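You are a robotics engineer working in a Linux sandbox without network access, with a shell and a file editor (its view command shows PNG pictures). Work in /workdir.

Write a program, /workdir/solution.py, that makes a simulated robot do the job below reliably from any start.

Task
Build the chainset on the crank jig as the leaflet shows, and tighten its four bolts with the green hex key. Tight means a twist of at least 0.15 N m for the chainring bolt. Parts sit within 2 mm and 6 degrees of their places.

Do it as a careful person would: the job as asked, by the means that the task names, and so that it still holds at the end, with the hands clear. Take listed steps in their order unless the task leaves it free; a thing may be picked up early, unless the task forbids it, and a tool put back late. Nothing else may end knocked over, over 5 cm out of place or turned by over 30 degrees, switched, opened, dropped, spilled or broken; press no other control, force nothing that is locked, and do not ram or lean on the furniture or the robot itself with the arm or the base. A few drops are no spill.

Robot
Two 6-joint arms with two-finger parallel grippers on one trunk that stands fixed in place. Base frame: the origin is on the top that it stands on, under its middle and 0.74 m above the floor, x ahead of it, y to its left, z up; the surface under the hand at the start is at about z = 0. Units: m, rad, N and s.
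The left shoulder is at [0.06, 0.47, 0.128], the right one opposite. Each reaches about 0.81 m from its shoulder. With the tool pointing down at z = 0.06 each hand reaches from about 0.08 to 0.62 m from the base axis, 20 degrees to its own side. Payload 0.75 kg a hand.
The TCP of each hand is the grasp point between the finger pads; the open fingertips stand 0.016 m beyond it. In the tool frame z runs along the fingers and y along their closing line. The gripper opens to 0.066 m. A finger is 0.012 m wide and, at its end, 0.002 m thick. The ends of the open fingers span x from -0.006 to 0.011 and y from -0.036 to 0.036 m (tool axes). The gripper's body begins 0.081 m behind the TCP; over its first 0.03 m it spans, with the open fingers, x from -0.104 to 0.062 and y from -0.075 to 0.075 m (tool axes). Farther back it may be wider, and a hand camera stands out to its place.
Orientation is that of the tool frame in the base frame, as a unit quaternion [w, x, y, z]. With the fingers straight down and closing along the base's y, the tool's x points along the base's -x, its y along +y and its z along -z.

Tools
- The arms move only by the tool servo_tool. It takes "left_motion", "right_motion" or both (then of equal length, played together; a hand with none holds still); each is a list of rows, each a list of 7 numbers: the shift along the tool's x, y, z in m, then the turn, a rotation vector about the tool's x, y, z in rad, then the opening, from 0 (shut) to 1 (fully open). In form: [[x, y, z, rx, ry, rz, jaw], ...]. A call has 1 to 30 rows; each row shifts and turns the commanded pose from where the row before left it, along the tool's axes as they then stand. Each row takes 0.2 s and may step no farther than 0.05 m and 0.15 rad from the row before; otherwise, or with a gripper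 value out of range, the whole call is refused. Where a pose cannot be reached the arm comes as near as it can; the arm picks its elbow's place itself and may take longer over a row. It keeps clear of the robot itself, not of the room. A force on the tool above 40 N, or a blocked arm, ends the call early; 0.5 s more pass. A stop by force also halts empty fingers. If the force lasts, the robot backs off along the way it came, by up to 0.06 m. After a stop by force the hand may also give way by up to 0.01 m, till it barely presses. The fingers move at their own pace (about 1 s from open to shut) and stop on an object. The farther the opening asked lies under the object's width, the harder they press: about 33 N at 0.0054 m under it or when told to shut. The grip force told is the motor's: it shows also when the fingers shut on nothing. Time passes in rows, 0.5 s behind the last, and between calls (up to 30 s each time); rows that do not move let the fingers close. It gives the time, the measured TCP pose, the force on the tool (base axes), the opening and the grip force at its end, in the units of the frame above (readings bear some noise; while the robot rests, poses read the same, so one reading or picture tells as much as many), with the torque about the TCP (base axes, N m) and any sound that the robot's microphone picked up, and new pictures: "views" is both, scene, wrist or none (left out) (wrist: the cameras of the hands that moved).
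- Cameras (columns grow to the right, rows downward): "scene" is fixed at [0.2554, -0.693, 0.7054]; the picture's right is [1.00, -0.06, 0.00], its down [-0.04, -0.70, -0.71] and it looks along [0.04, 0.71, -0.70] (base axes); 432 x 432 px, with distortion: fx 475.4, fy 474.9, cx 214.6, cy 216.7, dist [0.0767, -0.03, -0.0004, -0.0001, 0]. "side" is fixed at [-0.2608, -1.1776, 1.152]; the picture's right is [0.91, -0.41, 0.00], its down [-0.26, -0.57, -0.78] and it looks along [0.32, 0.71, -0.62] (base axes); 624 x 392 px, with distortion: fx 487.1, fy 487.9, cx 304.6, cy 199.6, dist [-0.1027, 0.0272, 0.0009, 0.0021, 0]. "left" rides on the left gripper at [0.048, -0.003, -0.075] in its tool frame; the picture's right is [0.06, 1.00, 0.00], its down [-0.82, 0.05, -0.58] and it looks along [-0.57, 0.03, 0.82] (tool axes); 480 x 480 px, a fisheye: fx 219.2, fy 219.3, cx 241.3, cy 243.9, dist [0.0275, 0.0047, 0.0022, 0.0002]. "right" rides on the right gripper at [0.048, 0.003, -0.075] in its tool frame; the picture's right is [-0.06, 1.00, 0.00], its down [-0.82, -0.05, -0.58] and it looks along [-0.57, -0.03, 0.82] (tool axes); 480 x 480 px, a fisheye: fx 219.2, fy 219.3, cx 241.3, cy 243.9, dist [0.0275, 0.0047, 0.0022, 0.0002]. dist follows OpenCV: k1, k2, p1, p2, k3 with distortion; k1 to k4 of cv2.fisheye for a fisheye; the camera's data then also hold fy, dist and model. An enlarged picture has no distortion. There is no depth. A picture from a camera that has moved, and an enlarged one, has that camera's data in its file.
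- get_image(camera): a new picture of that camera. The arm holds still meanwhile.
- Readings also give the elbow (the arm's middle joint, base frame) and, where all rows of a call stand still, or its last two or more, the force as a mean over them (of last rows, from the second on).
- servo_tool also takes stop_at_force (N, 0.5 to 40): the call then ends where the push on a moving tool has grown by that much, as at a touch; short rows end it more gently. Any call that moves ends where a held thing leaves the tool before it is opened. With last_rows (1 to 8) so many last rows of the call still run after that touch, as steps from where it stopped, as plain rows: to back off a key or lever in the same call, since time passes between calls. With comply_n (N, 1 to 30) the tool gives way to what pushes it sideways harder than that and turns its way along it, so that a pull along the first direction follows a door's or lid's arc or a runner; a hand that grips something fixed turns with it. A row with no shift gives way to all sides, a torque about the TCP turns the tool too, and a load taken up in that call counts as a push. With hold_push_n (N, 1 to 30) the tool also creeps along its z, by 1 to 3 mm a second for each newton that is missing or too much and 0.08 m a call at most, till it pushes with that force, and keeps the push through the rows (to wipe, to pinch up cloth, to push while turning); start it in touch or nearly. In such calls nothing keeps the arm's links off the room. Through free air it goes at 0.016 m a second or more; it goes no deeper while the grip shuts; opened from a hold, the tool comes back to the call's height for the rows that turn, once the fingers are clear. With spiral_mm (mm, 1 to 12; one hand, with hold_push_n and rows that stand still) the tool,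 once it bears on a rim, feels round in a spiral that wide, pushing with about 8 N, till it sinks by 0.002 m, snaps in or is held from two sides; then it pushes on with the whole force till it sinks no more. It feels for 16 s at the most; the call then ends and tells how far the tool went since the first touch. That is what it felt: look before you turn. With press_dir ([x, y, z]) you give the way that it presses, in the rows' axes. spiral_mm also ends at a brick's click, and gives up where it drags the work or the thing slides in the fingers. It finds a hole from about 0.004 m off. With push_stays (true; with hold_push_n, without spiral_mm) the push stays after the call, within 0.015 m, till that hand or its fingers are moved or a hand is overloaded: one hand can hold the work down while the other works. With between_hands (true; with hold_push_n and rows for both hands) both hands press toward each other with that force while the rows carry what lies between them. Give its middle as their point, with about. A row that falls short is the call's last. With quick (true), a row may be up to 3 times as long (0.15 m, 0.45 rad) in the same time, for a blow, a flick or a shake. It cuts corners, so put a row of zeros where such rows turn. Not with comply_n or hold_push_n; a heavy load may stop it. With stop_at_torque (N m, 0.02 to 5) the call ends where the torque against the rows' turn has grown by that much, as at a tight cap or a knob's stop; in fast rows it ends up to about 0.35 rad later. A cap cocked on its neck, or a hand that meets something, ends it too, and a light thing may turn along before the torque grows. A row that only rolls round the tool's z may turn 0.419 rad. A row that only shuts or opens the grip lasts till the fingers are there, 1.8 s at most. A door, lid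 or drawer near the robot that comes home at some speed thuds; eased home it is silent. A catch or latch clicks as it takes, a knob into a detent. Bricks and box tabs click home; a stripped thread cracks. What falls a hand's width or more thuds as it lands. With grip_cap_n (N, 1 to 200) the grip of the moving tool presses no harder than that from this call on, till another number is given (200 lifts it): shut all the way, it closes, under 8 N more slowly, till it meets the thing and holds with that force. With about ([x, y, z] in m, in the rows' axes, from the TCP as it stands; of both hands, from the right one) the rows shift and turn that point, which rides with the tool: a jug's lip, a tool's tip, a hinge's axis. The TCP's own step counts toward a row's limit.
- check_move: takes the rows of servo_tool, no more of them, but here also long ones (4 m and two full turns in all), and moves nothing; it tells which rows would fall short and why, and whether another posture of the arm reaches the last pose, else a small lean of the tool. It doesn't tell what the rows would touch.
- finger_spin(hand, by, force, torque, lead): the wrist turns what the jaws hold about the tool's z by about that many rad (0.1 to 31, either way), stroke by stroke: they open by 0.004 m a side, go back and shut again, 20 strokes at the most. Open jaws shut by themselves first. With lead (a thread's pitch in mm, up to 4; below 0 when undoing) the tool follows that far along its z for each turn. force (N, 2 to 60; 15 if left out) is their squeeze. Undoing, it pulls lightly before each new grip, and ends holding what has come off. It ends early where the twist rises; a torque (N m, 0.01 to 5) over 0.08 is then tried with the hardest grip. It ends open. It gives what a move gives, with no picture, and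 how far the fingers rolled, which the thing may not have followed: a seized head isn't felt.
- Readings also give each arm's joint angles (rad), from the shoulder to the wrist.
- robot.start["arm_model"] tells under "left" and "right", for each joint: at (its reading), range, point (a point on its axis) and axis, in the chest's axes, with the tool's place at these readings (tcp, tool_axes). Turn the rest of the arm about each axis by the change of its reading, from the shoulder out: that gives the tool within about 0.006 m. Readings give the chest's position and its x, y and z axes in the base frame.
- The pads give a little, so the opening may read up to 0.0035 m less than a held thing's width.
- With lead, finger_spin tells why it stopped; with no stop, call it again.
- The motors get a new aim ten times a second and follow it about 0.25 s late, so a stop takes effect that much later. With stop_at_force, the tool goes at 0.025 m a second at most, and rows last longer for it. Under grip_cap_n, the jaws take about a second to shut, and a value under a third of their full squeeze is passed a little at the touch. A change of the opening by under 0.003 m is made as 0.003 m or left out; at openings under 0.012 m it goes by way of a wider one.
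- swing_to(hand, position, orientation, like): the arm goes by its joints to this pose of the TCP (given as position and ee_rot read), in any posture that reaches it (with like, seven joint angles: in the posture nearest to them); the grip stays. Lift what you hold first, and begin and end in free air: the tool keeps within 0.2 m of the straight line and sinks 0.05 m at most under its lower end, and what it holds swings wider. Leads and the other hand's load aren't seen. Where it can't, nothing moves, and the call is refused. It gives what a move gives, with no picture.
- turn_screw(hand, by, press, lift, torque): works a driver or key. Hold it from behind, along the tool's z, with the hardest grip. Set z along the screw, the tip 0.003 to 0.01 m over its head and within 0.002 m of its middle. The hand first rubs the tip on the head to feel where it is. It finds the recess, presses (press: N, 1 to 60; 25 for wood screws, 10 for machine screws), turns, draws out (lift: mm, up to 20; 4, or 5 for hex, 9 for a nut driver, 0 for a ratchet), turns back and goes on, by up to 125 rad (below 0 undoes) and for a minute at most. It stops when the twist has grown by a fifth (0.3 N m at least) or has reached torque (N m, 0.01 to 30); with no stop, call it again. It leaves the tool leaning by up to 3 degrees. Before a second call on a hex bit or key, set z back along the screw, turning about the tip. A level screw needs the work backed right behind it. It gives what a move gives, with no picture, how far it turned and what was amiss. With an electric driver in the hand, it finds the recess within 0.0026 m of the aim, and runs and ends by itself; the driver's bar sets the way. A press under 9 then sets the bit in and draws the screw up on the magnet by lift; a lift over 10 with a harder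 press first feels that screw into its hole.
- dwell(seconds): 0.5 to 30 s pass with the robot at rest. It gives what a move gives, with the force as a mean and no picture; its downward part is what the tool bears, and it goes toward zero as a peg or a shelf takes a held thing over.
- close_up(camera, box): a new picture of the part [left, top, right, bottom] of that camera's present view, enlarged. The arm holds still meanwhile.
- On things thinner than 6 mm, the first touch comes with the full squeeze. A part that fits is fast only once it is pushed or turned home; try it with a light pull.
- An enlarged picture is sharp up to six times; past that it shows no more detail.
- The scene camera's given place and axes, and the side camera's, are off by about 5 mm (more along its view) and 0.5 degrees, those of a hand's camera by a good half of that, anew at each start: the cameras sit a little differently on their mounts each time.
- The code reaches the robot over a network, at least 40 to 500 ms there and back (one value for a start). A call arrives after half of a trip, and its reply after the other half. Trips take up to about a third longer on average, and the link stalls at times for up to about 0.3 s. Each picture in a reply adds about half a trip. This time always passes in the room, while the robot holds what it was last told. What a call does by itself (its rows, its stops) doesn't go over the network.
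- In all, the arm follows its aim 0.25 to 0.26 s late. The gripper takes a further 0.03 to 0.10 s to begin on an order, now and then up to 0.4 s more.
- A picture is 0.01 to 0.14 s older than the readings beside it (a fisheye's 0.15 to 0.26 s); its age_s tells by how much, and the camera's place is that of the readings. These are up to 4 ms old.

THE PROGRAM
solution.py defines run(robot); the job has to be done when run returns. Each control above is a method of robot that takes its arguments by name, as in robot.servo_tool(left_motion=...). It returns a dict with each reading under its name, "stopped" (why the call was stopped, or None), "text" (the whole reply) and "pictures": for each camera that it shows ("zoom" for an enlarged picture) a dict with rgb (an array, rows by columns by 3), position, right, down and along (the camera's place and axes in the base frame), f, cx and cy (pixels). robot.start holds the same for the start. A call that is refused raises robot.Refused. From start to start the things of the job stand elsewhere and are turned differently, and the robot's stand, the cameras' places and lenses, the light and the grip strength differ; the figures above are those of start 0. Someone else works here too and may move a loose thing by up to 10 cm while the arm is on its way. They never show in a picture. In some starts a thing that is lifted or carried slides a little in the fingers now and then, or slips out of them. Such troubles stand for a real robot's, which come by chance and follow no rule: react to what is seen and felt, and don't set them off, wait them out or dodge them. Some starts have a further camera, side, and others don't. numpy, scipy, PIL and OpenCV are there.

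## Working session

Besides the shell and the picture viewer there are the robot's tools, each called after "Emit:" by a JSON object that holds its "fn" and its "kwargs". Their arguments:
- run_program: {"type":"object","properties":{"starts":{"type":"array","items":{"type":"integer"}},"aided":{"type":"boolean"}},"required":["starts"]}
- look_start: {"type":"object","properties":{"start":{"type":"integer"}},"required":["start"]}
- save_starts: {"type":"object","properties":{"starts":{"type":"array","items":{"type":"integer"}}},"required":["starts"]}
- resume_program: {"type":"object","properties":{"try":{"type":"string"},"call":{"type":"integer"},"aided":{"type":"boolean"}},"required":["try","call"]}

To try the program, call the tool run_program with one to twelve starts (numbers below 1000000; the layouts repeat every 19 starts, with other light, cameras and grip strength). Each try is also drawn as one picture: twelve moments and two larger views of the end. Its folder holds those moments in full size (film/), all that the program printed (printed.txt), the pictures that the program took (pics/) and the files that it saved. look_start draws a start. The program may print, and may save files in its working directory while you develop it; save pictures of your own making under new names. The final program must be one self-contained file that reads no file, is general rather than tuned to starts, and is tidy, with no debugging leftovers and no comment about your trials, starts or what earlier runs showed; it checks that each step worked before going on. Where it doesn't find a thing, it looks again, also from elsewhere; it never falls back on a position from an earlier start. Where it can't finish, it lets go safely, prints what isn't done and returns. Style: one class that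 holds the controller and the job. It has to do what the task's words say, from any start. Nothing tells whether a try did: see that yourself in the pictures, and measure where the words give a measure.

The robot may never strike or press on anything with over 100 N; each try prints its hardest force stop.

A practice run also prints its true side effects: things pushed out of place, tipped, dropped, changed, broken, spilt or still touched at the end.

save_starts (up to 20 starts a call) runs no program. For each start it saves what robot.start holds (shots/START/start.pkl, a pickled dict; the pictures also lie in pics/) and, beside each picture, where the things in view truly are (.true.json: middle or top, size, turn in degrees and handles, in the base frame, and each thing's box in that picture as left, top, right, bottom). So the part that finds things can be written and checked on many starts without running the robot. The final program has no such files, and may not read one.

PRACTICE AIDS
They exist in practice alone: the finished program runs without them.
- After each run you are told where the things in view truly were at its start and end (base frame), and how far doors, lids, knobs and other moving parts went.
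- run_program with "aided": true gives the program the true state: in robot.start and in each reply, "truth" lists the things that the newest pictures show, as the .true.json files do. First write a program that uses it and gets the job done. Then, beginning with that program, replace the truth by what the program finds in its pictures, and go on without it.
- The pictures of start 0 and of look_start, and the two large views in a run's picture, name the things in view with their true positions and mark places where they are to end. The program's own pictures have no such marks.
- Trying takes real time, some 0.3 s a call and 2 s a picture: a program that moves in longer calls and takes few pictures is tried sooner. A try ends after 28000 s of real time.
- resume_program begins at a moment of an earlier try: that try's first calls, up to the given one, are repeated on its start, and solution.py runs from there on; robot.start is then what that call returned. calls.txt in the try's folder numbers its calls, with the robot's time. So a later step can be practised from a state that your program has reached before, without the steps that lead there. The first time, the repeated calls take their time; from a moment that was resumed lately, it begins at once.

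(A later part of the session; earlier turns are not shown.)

```bash
cd /workdir && cat build.sh && wc -l src/*
```

```text
#!/bin/sh
# usage: build.sh exp.py  (dev build) | build.sh (final build)
cd /workdir
if [ -n "$1" ]; then cat src/[a-y]_*.py tools/log.py "$1" > solution.py; else cat src/*.py > solution.py; fi
python3 -c "import ast;ast.parse(open('/workdir/solution.py').read())"
   215 src/a_geom.py
   169 src/b_parts.py
   280 src/c_vision.py
   244 src/d_arm.py
   140 src/e_core.py
   277 src/f_look.py
   217 src/g_move.py
   277 src/h_handle.py
   158 src/i_bolts.py
    81 src/j_job.py
     2 src/z_run.py
  2060 total
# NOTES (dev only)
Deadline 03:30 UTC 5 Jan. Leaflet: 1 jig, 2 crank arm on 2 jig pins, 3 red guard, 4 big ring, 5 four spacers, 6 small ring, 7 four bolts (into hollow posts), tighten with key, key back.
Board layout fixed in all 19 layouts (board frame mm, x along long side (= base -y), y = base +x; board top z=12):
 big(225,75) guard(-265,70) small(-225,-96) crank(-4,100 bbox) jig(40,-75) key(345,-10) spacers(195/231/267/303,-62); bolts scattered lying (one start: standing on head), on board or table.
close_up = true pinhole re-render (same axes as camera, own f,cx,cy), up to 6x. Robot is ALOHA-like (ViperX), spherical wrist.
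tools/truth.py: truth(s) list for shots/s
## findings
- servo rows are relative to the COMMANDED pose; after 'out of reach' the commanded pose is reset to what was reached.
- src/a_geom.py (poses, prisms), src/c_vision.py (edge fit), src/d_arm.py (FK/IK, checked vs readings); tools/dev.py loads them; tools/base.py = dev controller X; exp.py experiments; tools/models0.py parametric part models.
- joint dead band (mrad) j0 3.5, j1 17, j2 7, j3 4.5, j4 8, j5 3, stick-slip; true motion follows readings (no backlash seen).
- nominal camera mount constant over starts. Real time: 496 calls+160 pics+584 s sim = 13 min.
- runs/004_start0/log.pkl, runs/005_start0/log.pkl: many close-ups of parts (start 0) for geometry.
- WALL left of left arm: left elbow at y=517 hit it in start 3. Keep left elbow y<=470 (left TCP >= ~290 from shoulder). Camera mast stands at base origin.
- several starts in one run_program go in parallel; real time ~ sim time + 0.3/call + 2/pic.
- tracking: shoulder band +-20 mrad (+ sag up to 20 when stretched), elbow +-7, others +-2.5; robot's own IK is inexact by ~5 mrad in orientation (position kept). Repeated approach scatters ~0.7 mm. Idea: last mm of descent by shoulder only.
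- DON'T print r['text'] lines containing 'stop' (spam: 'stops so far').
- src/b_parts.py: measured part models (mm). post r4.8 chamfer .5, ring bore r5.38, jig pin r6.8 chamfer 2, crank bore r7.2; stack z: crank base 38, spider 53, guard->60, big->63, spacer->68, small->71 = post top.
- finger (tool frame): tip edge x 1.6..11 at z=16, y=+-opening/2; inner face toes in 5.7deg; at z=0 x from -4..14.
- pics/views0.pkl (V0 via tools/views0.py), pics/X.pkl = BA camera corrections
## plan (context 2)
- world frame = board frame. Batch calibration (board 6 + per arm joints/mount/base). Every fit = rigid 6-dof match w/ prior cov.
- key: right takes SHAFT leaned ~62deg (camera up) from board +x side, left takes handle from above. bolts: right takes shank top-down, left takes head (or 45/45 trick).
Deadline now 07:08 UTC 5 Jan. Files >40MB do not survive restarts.
```

```bash
cd /workdir && cat src/a_geom.py src/b_parts.py src/c_vision.py
```

```text
import functools
import itertools
from types import SimpleNamespace as Record

import cv2
import numpy as np
from scipy.linalg import block_diag
from scipy.spatial import ConvexHull
from scipy.spatial.distance import cdist
from scipy.spatial.transform import Rotation

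# Lengths are in millimetres and angles in radians; a pose is a 4 x 4 matrix.
DEG = np.pi / 180
EX, EY, EZ = np.eye(3)


# ---------------------------------------------------------------- poses

def frame(shift=(0, 0, 0), turn=(0, 0, 0)):
    pose = np.eye(4)
    pose[:3, :3] = cv2.Rodrigues(np.array(turn, float))[0]
    pose[:3, 3] = shift
    return pose


def at(x=0.0, y=0.0, z=0.0, yaw=0.0):
    return frame((x, y, z), (0, 0, yaw))


def about(point, yaw):
    """A turn about the z axis through a point."""
    return at(*point, yaw) @ frame(np.negative(point))


def nudge(six):
    return frame(six[:3], six[3:])


def trimmed(pose, six):
    """A pose shifted, and turned where it stands, in the axes of the frame that it is given in."""
    return frame(pose[:3, 3] + six[:3], six[3:]) @ (pose * (1, 1, 1, 0) + np.diag([0, 0, 0, 1]))


def six_of(pose):
    return np.r_[pose[:3, 3], Rotation.from_matrix(pose[:3, :3]).as_rotvec()]


def inv(pose):
    back = np.eye(4)
    back[:3, :3] = pose[:3, :3].T
    back[:3, 3] = -pose[:3, :3].T @ pose[:3, 3]
    return back


def apply(pose, points):
    return np.asarray(points) @ pose[:3, :3].T + pose[:3, 3]


def norm(v, axis=-1):
    return np.linalg.norm(v, axis=axis)


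def unit(v):
    return v / (norm(v)[..., None] + 1e-12)


def wrap(angle, period=2 * np.pi):
    return (angle + period / 2) % period - period / 2


def apart(a, b, lever):
    """How far two poses differ, their turn counting as it moves the end of a lever."""
    return norm(six_of(inv(a) @ b) * np.repeat([1, lever], 3))


def bearing(vector):
    return np.arctan2(vector[1], vector[0])


def polar(radius, angle):
    return np.stack([radius * np.cos(angle), radius * np.sin(angle)], -1)


# ---------------------------------------------------------------- shapes

def circle(radius, centre=(0, 0), hole=False, corners=48):
    outline = polar(radius, np.linspace(0, 2 * np.pi, corners, endpoint=False)) + centre
    return outline[::-1] if hole else outline


def oblong(x0, x1, y0, y1):
    return np.array([[x0, y0], [x1, y0], [x1, y1], [x0, y1]], float)


def rounded(x0, x1, y0, y1, radius):
    corners = oblong(x0 + radius, x1 - radius, y0 + radius, y1 - radius)
    return np.vstack([c + polar(radius, (k - 2 + np.linspace(0, 1, 7)) * np.pi / 2) for k, c in enumerate(corners)])


def mirrored(half):
    """An outline that is alike on both sides of the x axis, from its upper corners."""
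    return np.vstack([np.multiply(half, (1, -1)), half[::-1]])


def turned(outline, angle):
    return np.asarray(outline, float) @ at(yaw=angle)[:2, :2].T


def prism(outlines, z0, z1, edges='top foot side', pitch=1.5, fillet=0.0, weight=1.0):
    """A solid between two heights; holes run clockwise. `edges` names those that pictures show."""
    corners = np.vstack(outlines)
    low, high = corners.min(0) - 0.5, corners.max(0) + 0.5
    cell = max(0.05, (high - low).max() / 1200)
    mask = np.zeros(np.ceil((high - low) / cell).astype(int)[::-1] + 1, np.uint8)
    cv2.fillPoly(mask, [np.round((o - low) / cell * 16).astype(np.int32) for o in outlines], 1, shift=4)
    return Record(outlines=outlines, low=np.r_[low, z0], high=np.r_[high, z1], cell=cell, mask=mask,
                  edges=edges.split(), pitch=pitch, fillet=fillet, weight=weight)


def inside(solid, points):
    cells = np.rint((points[..., :2] - solid.low[:2]) / solid.cell).astype(int)
    rows, cols = solid.mask.shape
    hit = solid.mask[np.clip(cells[..., 1], 0, rows - 1), np.clip(cells[..., 0], 0, cols - 1)] > 0
    return hit & (points[..., 2] >= solid.low[2]) & (points[..., 2] <= solid.high[2])


def shape(solids, hulls=(), streaks=()):
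    """A part made of prisms, and of convex hulls that only hide things; light glints along z at its `streaks`.

    A sample of its level edges holds: point, tangent, a probe just outside, weight,
    which way its flat face looks (+1 or -1), the wall's height, and the fillet.
    """
    rows = [np.zeros((0, 13))]
    for solid in solids:
        wall = solid.high[2] - solid.low[2] if {'top', 'foot'} <= set(solid.edges) else 1e9
        for outline in solid.outlines:
            steps = np.roll(outline, -1, 0) - outline
            run = np.r_[0, np.cumsum(norm(steps))]
            count = max(16, int(run[-1] / solid.pitch))
            along = (np.arange(count) + 0.5) * run[-1] / count
            k = np.searchsorted(run, along) - 1
            tangent = np.c_[unit(steps[k]), np.zeros(count)]
            flat = np.c_[outline[k], np.zeros(count)] + tangent * (along - run[k])[:, None]
            outward = np.cross(tangent, EZ) * max(0.2, 1.5 * solid.cell)
            for name, z, up in (('top', solid.high[2], 1), ('foot', solid.low[2], -1)):
                if name in solid.edges:
                    points = flat + z * EZ
                    buried = np.any([inside(other, points + outward - 0.1 * up * EZ) for other in solids], 0)
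                    traits = np.tile([solid.weight, up, wall, solid.fillet], (count, 1))
                    rows.append(np.c_[points, tangent, points + outward + 0.15 * EZ, traits][~buried])
    return Record(solids=solids, samples=np.vstack(rows), hulls=[ConvexHull(h).equations for h in hulls],
                  streaks=np.reshape(streaks, (-1, 3)))


def wires(segments, pitch=1.0):
    """A part that is only straight edges."""
    rows = []
    for a, b in np.array(segments, float):
        count = int(norm(b - a) / pitch)
        points = a + (b - a) * ((np.arange(count) + 0.5) / count)[:, None]
        rows.append(np.c_[points, np.tile(unit(b - a), (count, 1)), points, np.tile([1, 0, 1e9, 0], (count, 1))])
    return Record(solids=[], samples=np.vstack(rows), hulls=[])


def edge_samples(part, eye, focal):
    """The edges that the part shows toward `eye`: point, tangent, probe and weight."""
    samples = part.samples[:, :10].copy()
    up, wall, fillet = part.samples[:, 10:].T
    outward, sight = np.cross(samples[:, 3:6], EZ), eye - samples[:, :3]
    frontal, overhead = np.sum(outward * sight, 1), up * sight[:, 2]
    contour = frontal * overhead < 0
    tangential = unit(np.c_[np.abs(overhead), np.abs(frontal)]) - 1
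    samples[:, :3] += fillet[:, None] * (tangential[:, :1] * outward + (tangential[:, 1] * up)[:, None] * EZ)
    breadth = wall * (np.abs(frontal) + 1e-6) * focal / np.sum(sight ** 2, 1)
    narrow = (frontal > 0) & (breadth < 3.5)
    samples[narrow, 2] -= (up * wall)[narrow] / 2
    samples[narrow, 9] /= 1 + 0.5 * breadth[narrow] ** 2
    samples[(frontal > 0) & ~narrow, 9] *= 0.6
    rows = [samples[contour | (~narrow & (fillet < 0.6))]]
    for solid in part.solids:
        if 'side' not in solid.edges:
            continue
        low, high = solid.low[2] + solid.fillet, solid.high[2] - solid.fillet
        count = max(2, int((high - low) / solid.pitch))
        heights = low + (np.arange(count) + 0.5) / count * (high - low)
        for outline in solid.outlines:
            steps = unit(np.roll(outline, -1, 0) - outline)
            normals = np.c_[steps[:, 1], -steps[:, 0]]
            facing = np.sum(normals * (eye[:2] - outline), 1) > 0
            for k in np.flatnonzero(facing != np.roll(facing, 1)):
                points = np.c_[np.tile(outline[k], (count, 1)), heights]
                offset = np.r_[unit(normals[k] + normals[k - 1]), 0] * max(0.25, 2 * solid.cell)
                rows.append(np.c_[points, np.tile(EZ, (count, 1)), points + offset, np.full(count, solid.weight)])
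    return np.vstack(rows)


def blocked(part, eye, points):
    """Which points the part hides from `eye`; all in the part's frame."""
    rays = points - eye
    rays[np.abs(rays) < 1e-9] = 1e-9
    hidden = np.zeros(len(points), bool)
    for solid in part.solids:
        a, b = (solid.low - eye) / rays, (solid.high - eye) / rays
        enter, leave = np.maximum(np.minimum(a, b).max(1), 0), np.minimum(np.maximum(a, b).min(1), 1)
        k = np.flatnonzero((enter < leave) & ~hidden)
        if len(k):
            t = enter[k, None] + (leave - enter)[k, None] * np.linspace(0.01, 0.99, 14)
            hidden[k] = inside(solid, eye + t[..., None] * rays[k, None]).any(1)
    for planes in part.hulls:
        rate = rays @ planes[:, :3].T + 1e-12
        t = -(planes[:, :3] @ eye + planes[:, 3]) / rate
        hidden |= np.where(rate < 0, t, 0).max(1) < np.where(rate > 0, t, 1).min(1).clip(max=1)
    return hidden


# ---------------------------------------------------------------- the kit

POST_ANGLES = np.array([45, 135, 225, 315]) * DEG
POSTS = polar(38.0, POST_ANGLES)
CRANK_LENGTH, POST_TOP, SPIDER_TOP = 165.0, 33.0, 16.0
BOARD_TOP, BORE = 12.0, 5.3
BOLT_HEAD, BOLT_SHANK, BOLT_RADIUS = 8.0, 10.0, 6.5
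KEY_LENGTH, KEY_HANDLE = 103.0, 19.0
RIMS = {'guard': (61.8, 81.0), 'big': (59.0, 74.7), 'small': (45.5, 58.6)}
LARGE, ROUND = ('crank', *RIMS), ('spacer', 'bolt')
RIM_SPOTS = {'guard': (-20, 0, 20), 'big': (-20, 0, 20), 'small': (-90 / 7, 0, 90 / 7)}

# Places on the board: x runs along it from the guard's end, y toward the leaflet.
JIG_HUB = at(-35, -75, 38)
STANDS = {'crank': at(-75, 100, 20), 'guard': at(-265, 70, 24), 'big': at(225, 75, 24), 'small': at(-225, -96, 24)}
PEGS = [at(195 + 36 * k, -62, 20) for k in range(4)]
KEY_STAND = at(345, -10, 12)
KEY_BLOCK_TOP = 46.8
RACK = np.array([249, -125, 24])
# Heights over the crank's foot; a bolt stands at its own before it is turned, and at BOLT_HOME when it is down.
STACK = {'guard': 16.0, 'big': 23.0, 'spacer': 26.0, 'small': 31.0, 'bolt': 31.0}
BOLT_HOME, PITCH = 24.2, 1.25


def board_shape():
    rack = [oblong(181.3, 316.7, -136.7, -113.3)] + [circle(4.1, (195 + 36 * k, -125), True) for k in range(4)]
    solids = [prism([oblong(-369.4, 369.4, -159.4, 159.4)], 0, BOARD_TOP, pitch=5, fillet=1.0),
              prism(rack, BOARD_TOP, 23.8),
              prism([oblong(-15.9, 15.9, -15.9, 15.9) + KEY_STAND[:2, 3]], BOARD_TOP, KEY_BLOCK_TOP),
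              prism([oblong(-74.85, 154.85, -119.85, -30.15)], BOARD_TOP, 25.5, 'top foot', 3, fillet=0.7)]
    for name, offset, half in (('small', 24.35, 51), ('guard', 34.05, 71), ('big', 31.4, 65.7)):
        solids += [prism([oblong(-half, half, y - 2.8, y + 2.8) + STANDS[name][:2, 3]], BOARD_TOP, 23.6, pitch=3,
                         weight=0.5) for y in (-offset, offset)]
    solids += [prism([oblong(x - 4.5, x + 4.5, -24.8, 24.8) + STANDS['crank'][:2, 3]], BOARD_TOP, 19.8, pitch=3,
                     weight=0.5) for x in (40.1, 135.1)]
    for peg in PEGS:
        solids += [prism([circle(7.18, peg[:2, 3])], BOARD_TOP, 20, weight=0.5),
                   prism([circle(3.62, peg[:2, 3])], 20, 22.7, 'top side', weight=0.3)]
    for x, shoulder in ((0, 14.7), (CRANK_LENGTH, 11.75)):
        centre = JIG_HUB[:2, 3] + (x, 0)
        solids += [prism([circle(shoulder, centre)], 25.5, 37.9), prism([circle(6.85, centre)], 37.9, 49.6, pitch=1),
                   prism([circle(4.83, centre)], 49.6, 52, 'top', 1)]
    return shape(solids)


def crank_shape():
    pedal = (CRANK_LENGTH, 0)
    solids = [prism([circle(16.6), circle(7.13, hole=True)], 0, 21.1),
              prism([circle(16.6), circle(8.13, hole=True)], 21.1, 21.8, 'top', 1),
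              prism([circle(13.3, pedal), circle(7.13, pedal, True)], 0, 12.9),
              prism([mirrored([(12, 12.26), (155, 7.64)])], 1, 11, 'top foot', 3, weight=0.6),
              prism([mirrored([(12, 10.9), (155, 6.3)])], 11, 12, 'top', 3, weight=0.6)]
    for angle, post in zip(POST_ANGLES, POSTS):
        solids += [prism([turned(mirrored([(10, 10.3), (42.6, 8.05), (45.8, 4.9)]), angle)], 8.1, 15.3, 'top foot',
                         weight=0.4),
                   prism([turned(mirrored([(10, 9.4), (42.6, 7.15), (44.9, 4.9)]), angle)], 15.3, SPIDER_TOP, 'top',
                         weight=0.4),
                   prism([circle(4.98, post)], SPIDER_TOP, POST_TOP - 0.5, 'foot side', 1),
                   prism([circle(4.4, post), circle(3.4, post, True)], POST_TOP - 0.5, POST_TOP, 'top', 0.5)]
    return shape(solids)


def ring_shape(rim, inner, boss=0.0):
    solids = [prism([rim, circle(inner, hole=True, corners=120)], 0, 3, 'top foot', 2)]
    lug = mirrored([(29.5, 4.9), (33.1, 9.5), (inner + 2, 9.5)])
    for angle, post in zip(POST_ANGLES, POSTS):
        solids.append(prism([turned(lug, angle), circle(BORE, post, True)], 0, 3, 'top foot', 0.8))
        if boss:
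            solids.append(prism([circle(7.85, post), circle(BORE, post, True)], 3, 3 + boss, 'top', 0.8))
    return shape(solids)


def bolt_shape():
    top = BOLT_SHANK + BOLT_HEAD
    return shape([prism([circle(2.75)], 0, 1.3, 'foot', 0.5, weight=0.7),
                  prism([circle(3.9)], 1.3, BOLT_SHANK, 'foot side', 0.5, fillet=0.6, weight=0.3),
                  prism([circle(BOLT_RADIUS)], BOLT_SHANK, top - 4, 'foot side', 0.5),
                  prism([circle(BOLT_RADIUS), circle(4.5, hole=True)], top - 4, top, 'top side', 0.5, fillet=0.65),
                  prism([circle(5.2), circle(3.65, hole=True)], top - 4, top, 'top', 0.5)],
                 streaks=[(*spot, z) for spot in circle(BOLT_RADIUS, corners=120) for z in np.arange(11, 17.5, 0.8)])


def toothed(count, root, tip):
    along = np.array([0, 0.17, 0.27, 0.43, 0.57, 0.73, 0.83])
    rise = np.array([0, 0.13, 0.37, 1, 1, 0.37, 0.13])
    angles = (np.arange(count)[:, None] + along).ravel() * 2 * np.pi / count
    return polar(np.tile(root + rise * (tip - root), count), angles)


SHAPES = {
    'board': board_shape(),
    'crank': crank_shape(),
    'guard': ring_shape(circle(80.96, corners=120), 61.7, boss=4),
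    'big': ring_shape(toothed(36, 68.88, 75.05), 58.95),
    'small': ring_shape(toothed(28, 52.8, 58.85), 45.5),
    'spacer': shape([prism([circle(8.25), circle(BORE, hole=True)], 0.3, 4.5, 'foot side', 0.7, weight=0.4),
                     prism([circle(8.15), circle(5.8, hole=True)], 4.5, 5, 'top', 0.7)]),
    'bolt': bolt_shape(),
    'key': shape([prism([circle(3.44, corners=6)], 0, 6, 'foot side', 0.25, fillet=0.2),
                  prism([circle(3.44, corners=6)], 6, KEY_LENGTH - KEY_HANDLE, 'side'),
                  prism([rounded(-7.82, 7.82, -34.8, 34.8, 4.5)], KEY_LENGTH - KEY_HANDLE, KEY_LENGTH, fillet=4.5)]),
    'mast': shape([prism([circle(60)], 0, 75, ''), prism([circle(38)], 75, 600, '')]),
    'foot': shape([prism([circle(radius)], 0, top, '') for radius, top in ((105, 25), (75, 80), (55, 170))]),
}
MIDDLES = {'crank': (50, 0, 6), **dict.fromkeys(RIMS, (0, 0, 1.5)), 'spacer': (0, 0, 2.5), 'bolt': (0, 0, 11),
           'key': (0, 0, 60)}
# How each part can rest on a level surface, and the yaws (in degrees) that tell its looks apart.
RESTS = {'crank': [(at(-50), range(0, 360, 4))],
         **dict.fromkeys(RIMS, [(at(), range(0, 90, 5))]),
< truncated lines 325-391 >
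...axes).as_matrix()
    pose[:3, 3] = np.array(picture['position']) * 1000
    rgb = np.asarray(picture['rgb'])
    smooth = cv2.GaussianBlur(rgb.astype(np.float32), (0, 0), 1.0)
    light = cv2.blur(cv2.dilate(smooth, np.ones((7, 7))), (3, 3)) + np.float32(0.2 * np.percentile(smooth, 75) + 6)
    slopes = [cv2.Scharr(smooth, cv2.CV_32F, *order, scale=1 / 32) / light for order in ((1, 0), (0, 1))]
    grain = np.percentile(np.sqrt((slopes[0] ** 2 + slopes[1] ** 2).mean(2)), 35)
    return Record(rgb=rgb, read=pose, slopes=slopes, faint=0.006 + 2.0 * grain,
                  size=np.array(rgb.shape[1::-1]), centre=np.array([picture['cx'], picture['cy']]),
                  f=np.array([picture['f'], picture.get('fy', picture['f'])]),
                  lens=picture.get('model'), dist=picture.get('dist'))


def project(view, points):
    """Pixels of points given in the camera's frame."""
    if view.lens == 'fisheye':
        off = norm(points[..., :2]) + 1e-9
        angle = np.arctan2(off, points[..., 2])
        bent = angle * np.polyval([*view.dist[3::-1], 1], angle ** 2)
        return view.centre + view.f * points[..., :2] * (bent / off)[..., None]
    flat = points[..., :2] / np.maximum(points[..., 2:], 1e-3)
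    if view.lens == 'radial':
        r2 = np.minimum(np.sum(flat ** 2, -1, keepdims=True), 1.0)
        flat = flat * (1 + view.dist[0] * r2 + view.dist[1] * r2 ** 2)
    return view.centre + view.f * flat


def in_picture(view, points, margin=3):
    pixels = project(view, points)
    ahead = points[..., 2] > (0.45 if view.lens == 'fisheye' else 0.1) * norm(points)
    return ahead & np.all((pixels > margin) & (pixels < view.size - 1 - margin), -1)


def lookup(image, pixels):
    maps = np.asarray(pixels, np.float32)
    return cv2.remap(image, maps[..., 0], maps[..., 1], cv2.INTER_LINEAR, borderMode=cv2.BORDER_CONSTANT)


def piece(name, pose):
    """A named part at a pose; a number at the name's end tells parts of one kind apart."""
    return Record(name=name, shape=SHAPES[kind_of(name)], pose=pose)


def outline(name, pose):
    return apply(pose, SHAPES[kind_of(name)].samples[::4, :3])


def shifted(pieces, motion):
    return [Record(name=p.name, shape=p.shape, pose=motion @ p.pose) for p in pieces]


def hidden_by(pieces, points, margin=0.0):
    """Which points the pieces hide; all in the camera's frame."""
    hidden = np.zeros(len(points), bool)
    for p in pieces:
        back = inv(p.pose)
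        hidden[~hidden] = blocked(p.shape, back[:3, 3], apply(back, (points - margin * unit(points))[~hidden]))
    return hidden


def seen_edges(view, pieces, screens):
    """Point, tangent, weight and piece's number of the edge samples in sight; all in the camera's frame."""
    rows = [np.zeros((0, 8))]
    for k, p in enumerate(pieces):
        samples = edge_samples(p.shape, inv(p.pose)[:3, 3], view.f[0])
        samples = samples[in_picture(view, apply(p.pose, samples[:, :3]))]
        samples = samples[~hidden_by([p], apply(p.pose, samples[:, 6:9]))]
        others = [other for other in pieces + screens if other is not p]
        samples = samples[~hidden_by(others, apply(p.pose, samples[:, 6:9]), 1.2)]
        rows.append(np.c_[apply(p.pose, samples[:, :3]), samples[:, 3:6] @ p.pose[:3, :3].T, samples[:, 9],
                          np.full(len(samples), k)])
    return np.vstack(rows)


def is_green(view, points):
    colours = np.log(lookup(view.rgb, project(view, points[None]))[0] + 12.0)
    return np.percentile(colours @ (-0.5, 1, -0.5), 60) > 0.25


def edge_pixels(view, edges, motion, x):
    """Pixels and normals of edge samples moved by `motion(x)`, and the pixels' derivatives by x."""
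    pixels = project(view, apply(motion(x), edges[:, :3]))
    tangents = unit(project(view, apply(motion(x), edges[:, :3] + 0.01 * edges[:, 3:6])) - pixels)
    slopes = [(project(view, apply(motion(x + 1e-3 * step), edges[:, :3])) - pixels) / 1e-3 for step in np.eye(6)]
    return pixels, np.c_[tangents[:, 1], -tangents[:, 0]], np.stack(slopes, -1), edges[:, 6]


def edge_peaks(view, pixels, normals, reach):
    """Offsets along each normal at which the picture has an edge, and how clear each is (0 to 1)."""
    steps = np.arange(-reach - 1, reach + 2)
    tangents = np.c_[-normals[:, 1], normals[:, 0]]
    line = pixels[:, None] + steps[None, :, None] * normals[:, None]
    gx, gy = (sum(lookup(slope, line + side * tangents[:, None]) for side in (-1.2, 0, 1.2)) / 3
              for slope in view.slopes)
    across, along = (np.sqrt(((gx * v[:, :1, None] + gy * v[:, 1:, None]) ** 2).mean(2)) for v in (normals, tangents))
    before, here, after = across[:, :-2], across[:, 1:-1], across[:, 2:]
    offsets = steps[1:-1] + np.clip(0.5 * (after - before) / np.maximum(2 * here - before - after, 1e-9), -0.5, 0.5)
    clear = here ** 2 / (here ** 2 + view.faint ** 2 + 6 * along[:, 1:-1] ** 2)
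    return offsets, np.where((here >= before) & (here > after), clear ** 2, 0)


def rough_fits(view, pixels, normals, slopes, weights, count):
    """Best few values of the unknowns (unit normal priors) by a coarse-to-fine search."""
    pick = np.linspace(0, len(pixels) - 1, min(len(pixels), 260)).astype(int)
    pixels, normals, slopes, weights = pixels[pick], normals[pick], slopes[pick], weights[pick]
    _, spread, modes = np.linalg.svd(slopes.reshape(-1, slopes.shape[2]) / np.sqrt(len(pick)), full_matrices=False)
    moves = slopes @ modes.T
    gx, gy = view.slopes
    xx, yy, xy = (gx * gx).mean(2), (gy * gy).mean(2), (gx * gy).mean(2)
    field = np.dstack([xx - yy, 2 * xy]) / (xx + yy + 4 * view.faint ** 2)[..., None]
    doubled = np.c_[normals[:, 0] ** 2 - normals[:, 1] ** 2, 2 * normals[:, 0] * normals[:, 1]]
    doubled *= (weights / weights.sum())[:, None]
    step = 2.0
    while np.prod(2 * np.floor(3 * spread / step) + 1) > 6000:
        step *= 1.25
    spans = [np.arange(-n, n + 1) * step / s for s, n in zip(spread + 1e-9, np.floor(3 * spread / step))]
    tries = np.array(list(itertools.product(*spans)))
    while True:
        tries = tries[norm(tries) < 4.5]
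        blurred = cv2.GaussianBlur(field.astype(np.float32), (0, 0), 0.5 * step)
        spots = pixels + np.einsum('nij,tj->tni', moves, tries, optimize=True)
        scores = np.einsum('tni,ni->t', lookup(blurred, spots), doubled)
        order = np.argsort(-scores * np.exp(-0.012 * np.sum(tries ** 2, 1)))[:400]
        best = []
        for k in order:
            if len(best) < 14 and all(norm((tries[k] - b) * spread) > 1.2 * step for b in best):
                best.append(tries[k])
        if step <= 2.0:
            return [b @ modes for b in best[:count]]
        step = max(step / 1.8, 2.0)
        spans = [[-step / s, 0, step / s] if 3 * s > step and k < 5 else [0] for k, s in enumerate(spread)]
        tries = (np.array(best)[:, None] + np.array(list(itertools.product(*spans)))).reshape(-1, len(spread))


def polish(view, pixels, normals, slopes, weights, x, widths):
    """Draws edge samples, linearised at `x`, to the picture's edges."""
    rows = np.einsum('ni,nij->nj', normals, slopes)
    offsets, clear = edge_peaks(view, pixels, normals, int(2.5 * widths[0]) + 2)
    share = weights / (1 + weights.sum() / 120)
    guess = x
    for width in widths:
        near = clear * np.exp(-0.5 * ((offsets - (rows @ (guess - x))[:, None]) / width) ** 2)
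        total = near.sum(1)
        aim = (near * offsets).sum(1) / (total + 1e-12)
        trust = share * total / (total + 0.15) / (0.35 * width + 0.25) ** 2
        information = rows.T @ (rows * trust[:, None]) + np.eye(len(x))
        guess = np.linalg.solve(information, rows.T @ (trust * (aim + rows @ x)))
    near = clear * np.exp(-0.5 * ((offsets - (rows @ (guess - x))[:, None]) / 1.2) ** 2)
    return guess, information, near.max(1)


def match(view, pieces, screens, pivot, prior):
    """Moves the pieces, as one body, till their edges lie on the picture's.

    Poses are in the camera's frame; `prior` is the covariance of the shift and turn in the pivot's frame.
    The result holds that step, its covariance, the motion, and the share of the edges that were met.
    """
    root = np.linalg.cholesky(prior)

    def motion(x):
        return pivot @ nudge(root @ x) @ inv(pivot)

    x = np.zeros(6)
    for stage, widths in enumerate(((3, 2.5, 2, 1.6, 1.3), (2, 1.6, 1.3, 1, 1), (1.2, 1, 0.8, 0.8, 0.8))):
        edges = seen_edges(view, shifted(pieces, motion(x)), screens)
        if len(edges) < 12:
            return Record(step=np.zeros(6), cov=prior, motion=np.eye(4), score=0.0, count=0, strain=0.0, scores={})
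        back = inv(motion(x))
        edges[:, :3], edges[:, 3:6] = apply(back, edges[:, :3]), edges[:, 3:6] @ back[:3, :3].T
        starts = [x] if stage else rough_fits(view, *edge_pixels(view, edges, motion, x), 6) + [x]
        trials = [polish(view, *edge_pixels(view, edges, motion, start), start, widths) for start in starts]
        x, information, hits = max(trials, key=lambda t: (t[2] @ edges[:, 6]) * np.exp(-0.004 * t[0] @ t[0]))
    owned = {p.name: edges[:, 7] == k for k, p in enumerate(pieces)}
    return Record(step=root @ x, cov=root @ np.linalg.inv(information) @ root.T, motion=motion(x), count=len(edges),
                  score=np.average(hits, weights=edges[:, 6]), strain=norm(x),
                  scores={name: hits[own].mean() for name, own in owned.items() if own.sum() > 10})


def evidence(found, prior):
    """What a match tells apart from its prior: a step, and a cautious covariance."""
    firmness = np.linalg.inv(found.cov) - 0.97 * np.linalg.inv(prior)
    return np.linalg.solve(firmness, np.linalg.solve(found.cov, found.step)), 4 * np.linalg.inv(firmness)


def edge_field(view, pixels, shown):
    """Across which way (as a doubled angle) the colours change, in a picture that is laid out on a grid."""
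    spacing = np.median(norm(np.array(np.gradient(pixels, axis=(0, 1)))).min(0)[shown])
    tones = np.log(lookup(cv2.GaussianBlur(view.rgb.astype(np.float32), (0, 0), max(0.8, 0.45 * spacing)), pixels) + 12)
    tones = 3 * tones - 2 * tones.mean(2, keepdims=True)
    east, north = (cv2.Scharr(tones, cv2.CV_32F, *order, scale=1 / 32) for order in ((1, 0), (0, 1)))
    clear = cv2.erode(shown.astype(np.float32), np.ones((5, 5))) / ((east ** 2 + north ** 2).mean(2) + 0.015 ** 2)
    return [cv2.GaussianBlur(part.mean(2) * clear, (0, 0), 0.6) for part in (east ** 2 - north ** 2, 2 * east * north)]


def edge_pattern(pieces, sight, focal, cell):
    """The edge field that pieces about the origin would leave on the plane z = 0 when seen from `sight`."""
    rows = []
    for p in pieces:
        eye, streaks = apply(inv(p.pose), sight), p.shape.streaks
        streaks = streaks[unit(streaks * (1, 1, 0)) @ unit(eye) > 0.4]
        samples = edge_samples(p.shape, eye, focal)
        samples = samples[~blocked(p.shape, eye, samples[:, 6:9])]
        rows += [np.c_[apply(p.pose, streaks), np.tile([*p.pose[:3, 2], 0.4], (len(streaks), 1))],
                 np.c_[apply(p.pose, samples[:, :3]), samples[:, 3:6] @ p.pose[:3, :3].T, np.ones(len(samples))]]
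    rows = np.vstack(rows)
    spots, tangents = ((v - v[:, 2:] * sight / sight[2])[:, :2] for v in (rows[:, :3], rows[:, 3:6]))
    spots = np.rint(spots / cell).astype(int)
    half = np.abs(spots).max()
    pattern = np.zeros((2 * half + 1, 2 * half + 1, 2), np.float32)
    pattern[spots[:, 1] + half, spots[:, 0] + half] = -polar(rows[:, 6], 2 * bearing(tangents.T))
    return pattern / norm(pattern).sum()


def level_grid(middle, span, cell):
    ticks = np.arange(-span, span + cell, cell)
    return np.dstack([*np.meshgrid(ticks, ticks), np.zeros((len(ticks),) * 2)]) + middle


def sweep(view, camera, pieces, screens, grid, poses, count):
    """Likely places of a group of pieces that has one of the poses, shifted to anywhere on a level grid.

    `camera` and the screens are in the grid's frame. Gives the best few (score, pose).
    """
    seen = apply(inv(camera), grid)
    middle, cell, coarse = grid.mean((0, 1)), grid[0, 1, 0] - grid[0, 0, 0], seen[::2, ::2]
    covered = hidden_by(shifted(screens, inv(camera)), coarse.reshape(-1, 3)).reshape(coarse.shape[:2])
    shown = in_picture(view, seen) & (cv2.resize(covered.astype(np.uint8), seen.shape[:2]) == 0)
    if not shown.any():
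        return []
    field, peaks = edge_field(view, project(view, seen), shown), []
    for pose in poses:
        pattern = edge_pattern(shifted(pieces, at(z=-middle[2]) @ pose), camera[:3, 3] - middle, view.f[0], cell)
        scores = sum(cv2.filter2D(field[k], -1, pattern[..., k], borderType=cv2.BORDER_CONSTANT) for k in (0, 1))
        tops = np.argwhere((scores == cv2.dilate(scores, np.ones((7, 7)))) & (scores > 0.5 * scores.max()))
        tops = sorted(tops, key=lambda top: -scores[top[0], top[1]])[:count]
        peaks += [(scores[row, col], at(*grid[row, col, :2]) @ pose) for row, col in tops]
    best = []
    for score, pose in sorted(peaks, key=lambda peak: -peak[0]):
        if len(best) < count and all(apart(pose, other, 12) > 8 * cell for _, other in best):
            best.append((score, pose))
    return best


def specks(view, seen, heights, shown):
    """Small things that stand out from the surface that they lie on, as (row, column), the clearest first.

    `seen` is a level grid of points on the bench's surfaces (in the camera's frame), of which `shown` are in sight.
    """
    colours = np.log(lookup(cv2.GaussianBlur(view.rgb.astype(np.float32), (0, 0), 1), project(view, seen)) + 12)
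    east, north = (cv2.Scharr(colours.mean(2), cv2.CV_32F, *order, scale=1 / 32) for order in ((1, 0), (0, 1)))
    slopes = np.dstack([east ** 2 + north ** 2, east ** 2 - north ** 2, 2 * east * north])
    scores = np.zeros(heights.shape, np.float32)
    for level in np.unique(heights[shown]):
        own = cv2.erode((shown & (heights == level)).astype(np.float32), np.ones((3, 3)), iterations=2)
        if own.sum() < 150:
            continue

        def around(values, weights, width):
            blurred = cv2.GaussianBlur(np.dstack([values, np.ones_like(own)]) * weights[..., None], (0, 0), width)
            return blurred[..., :-1] / (blurred[..., -1:] + 1e-5)

        odd, grain = np.zeros_like(own), around(slopes, own, 2)
        rough = np.maximum(grain[..., 0] - norm(grain[..., 1:]), 0) / 0.04 ** 2
        for _ in range(2):
            change = colours - around(colours, own * (1.02 - odd) ** 2, 7)
            light = change.mean(2)
            odd = (norm(change - light[..., None]) / 0.06) ** 2 + np.where(light > 0, light / 0.15, light / 0.6) ** 2
            odd = own * (odd + rough) / (1 + odd + rough)
        scores += own * (odd - around(odd, own, 14)[..., 0])
    scores = cv2.GaussianBlur(scores, (0, 0), 2.5)
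    tops = np.argwhere((scores == cv2.dilate(scores, np.ones((15, 15)))) & (scores > 0.14))
    return sorted(tops, key=lambda top: -scores[top[0], top[1]])
```

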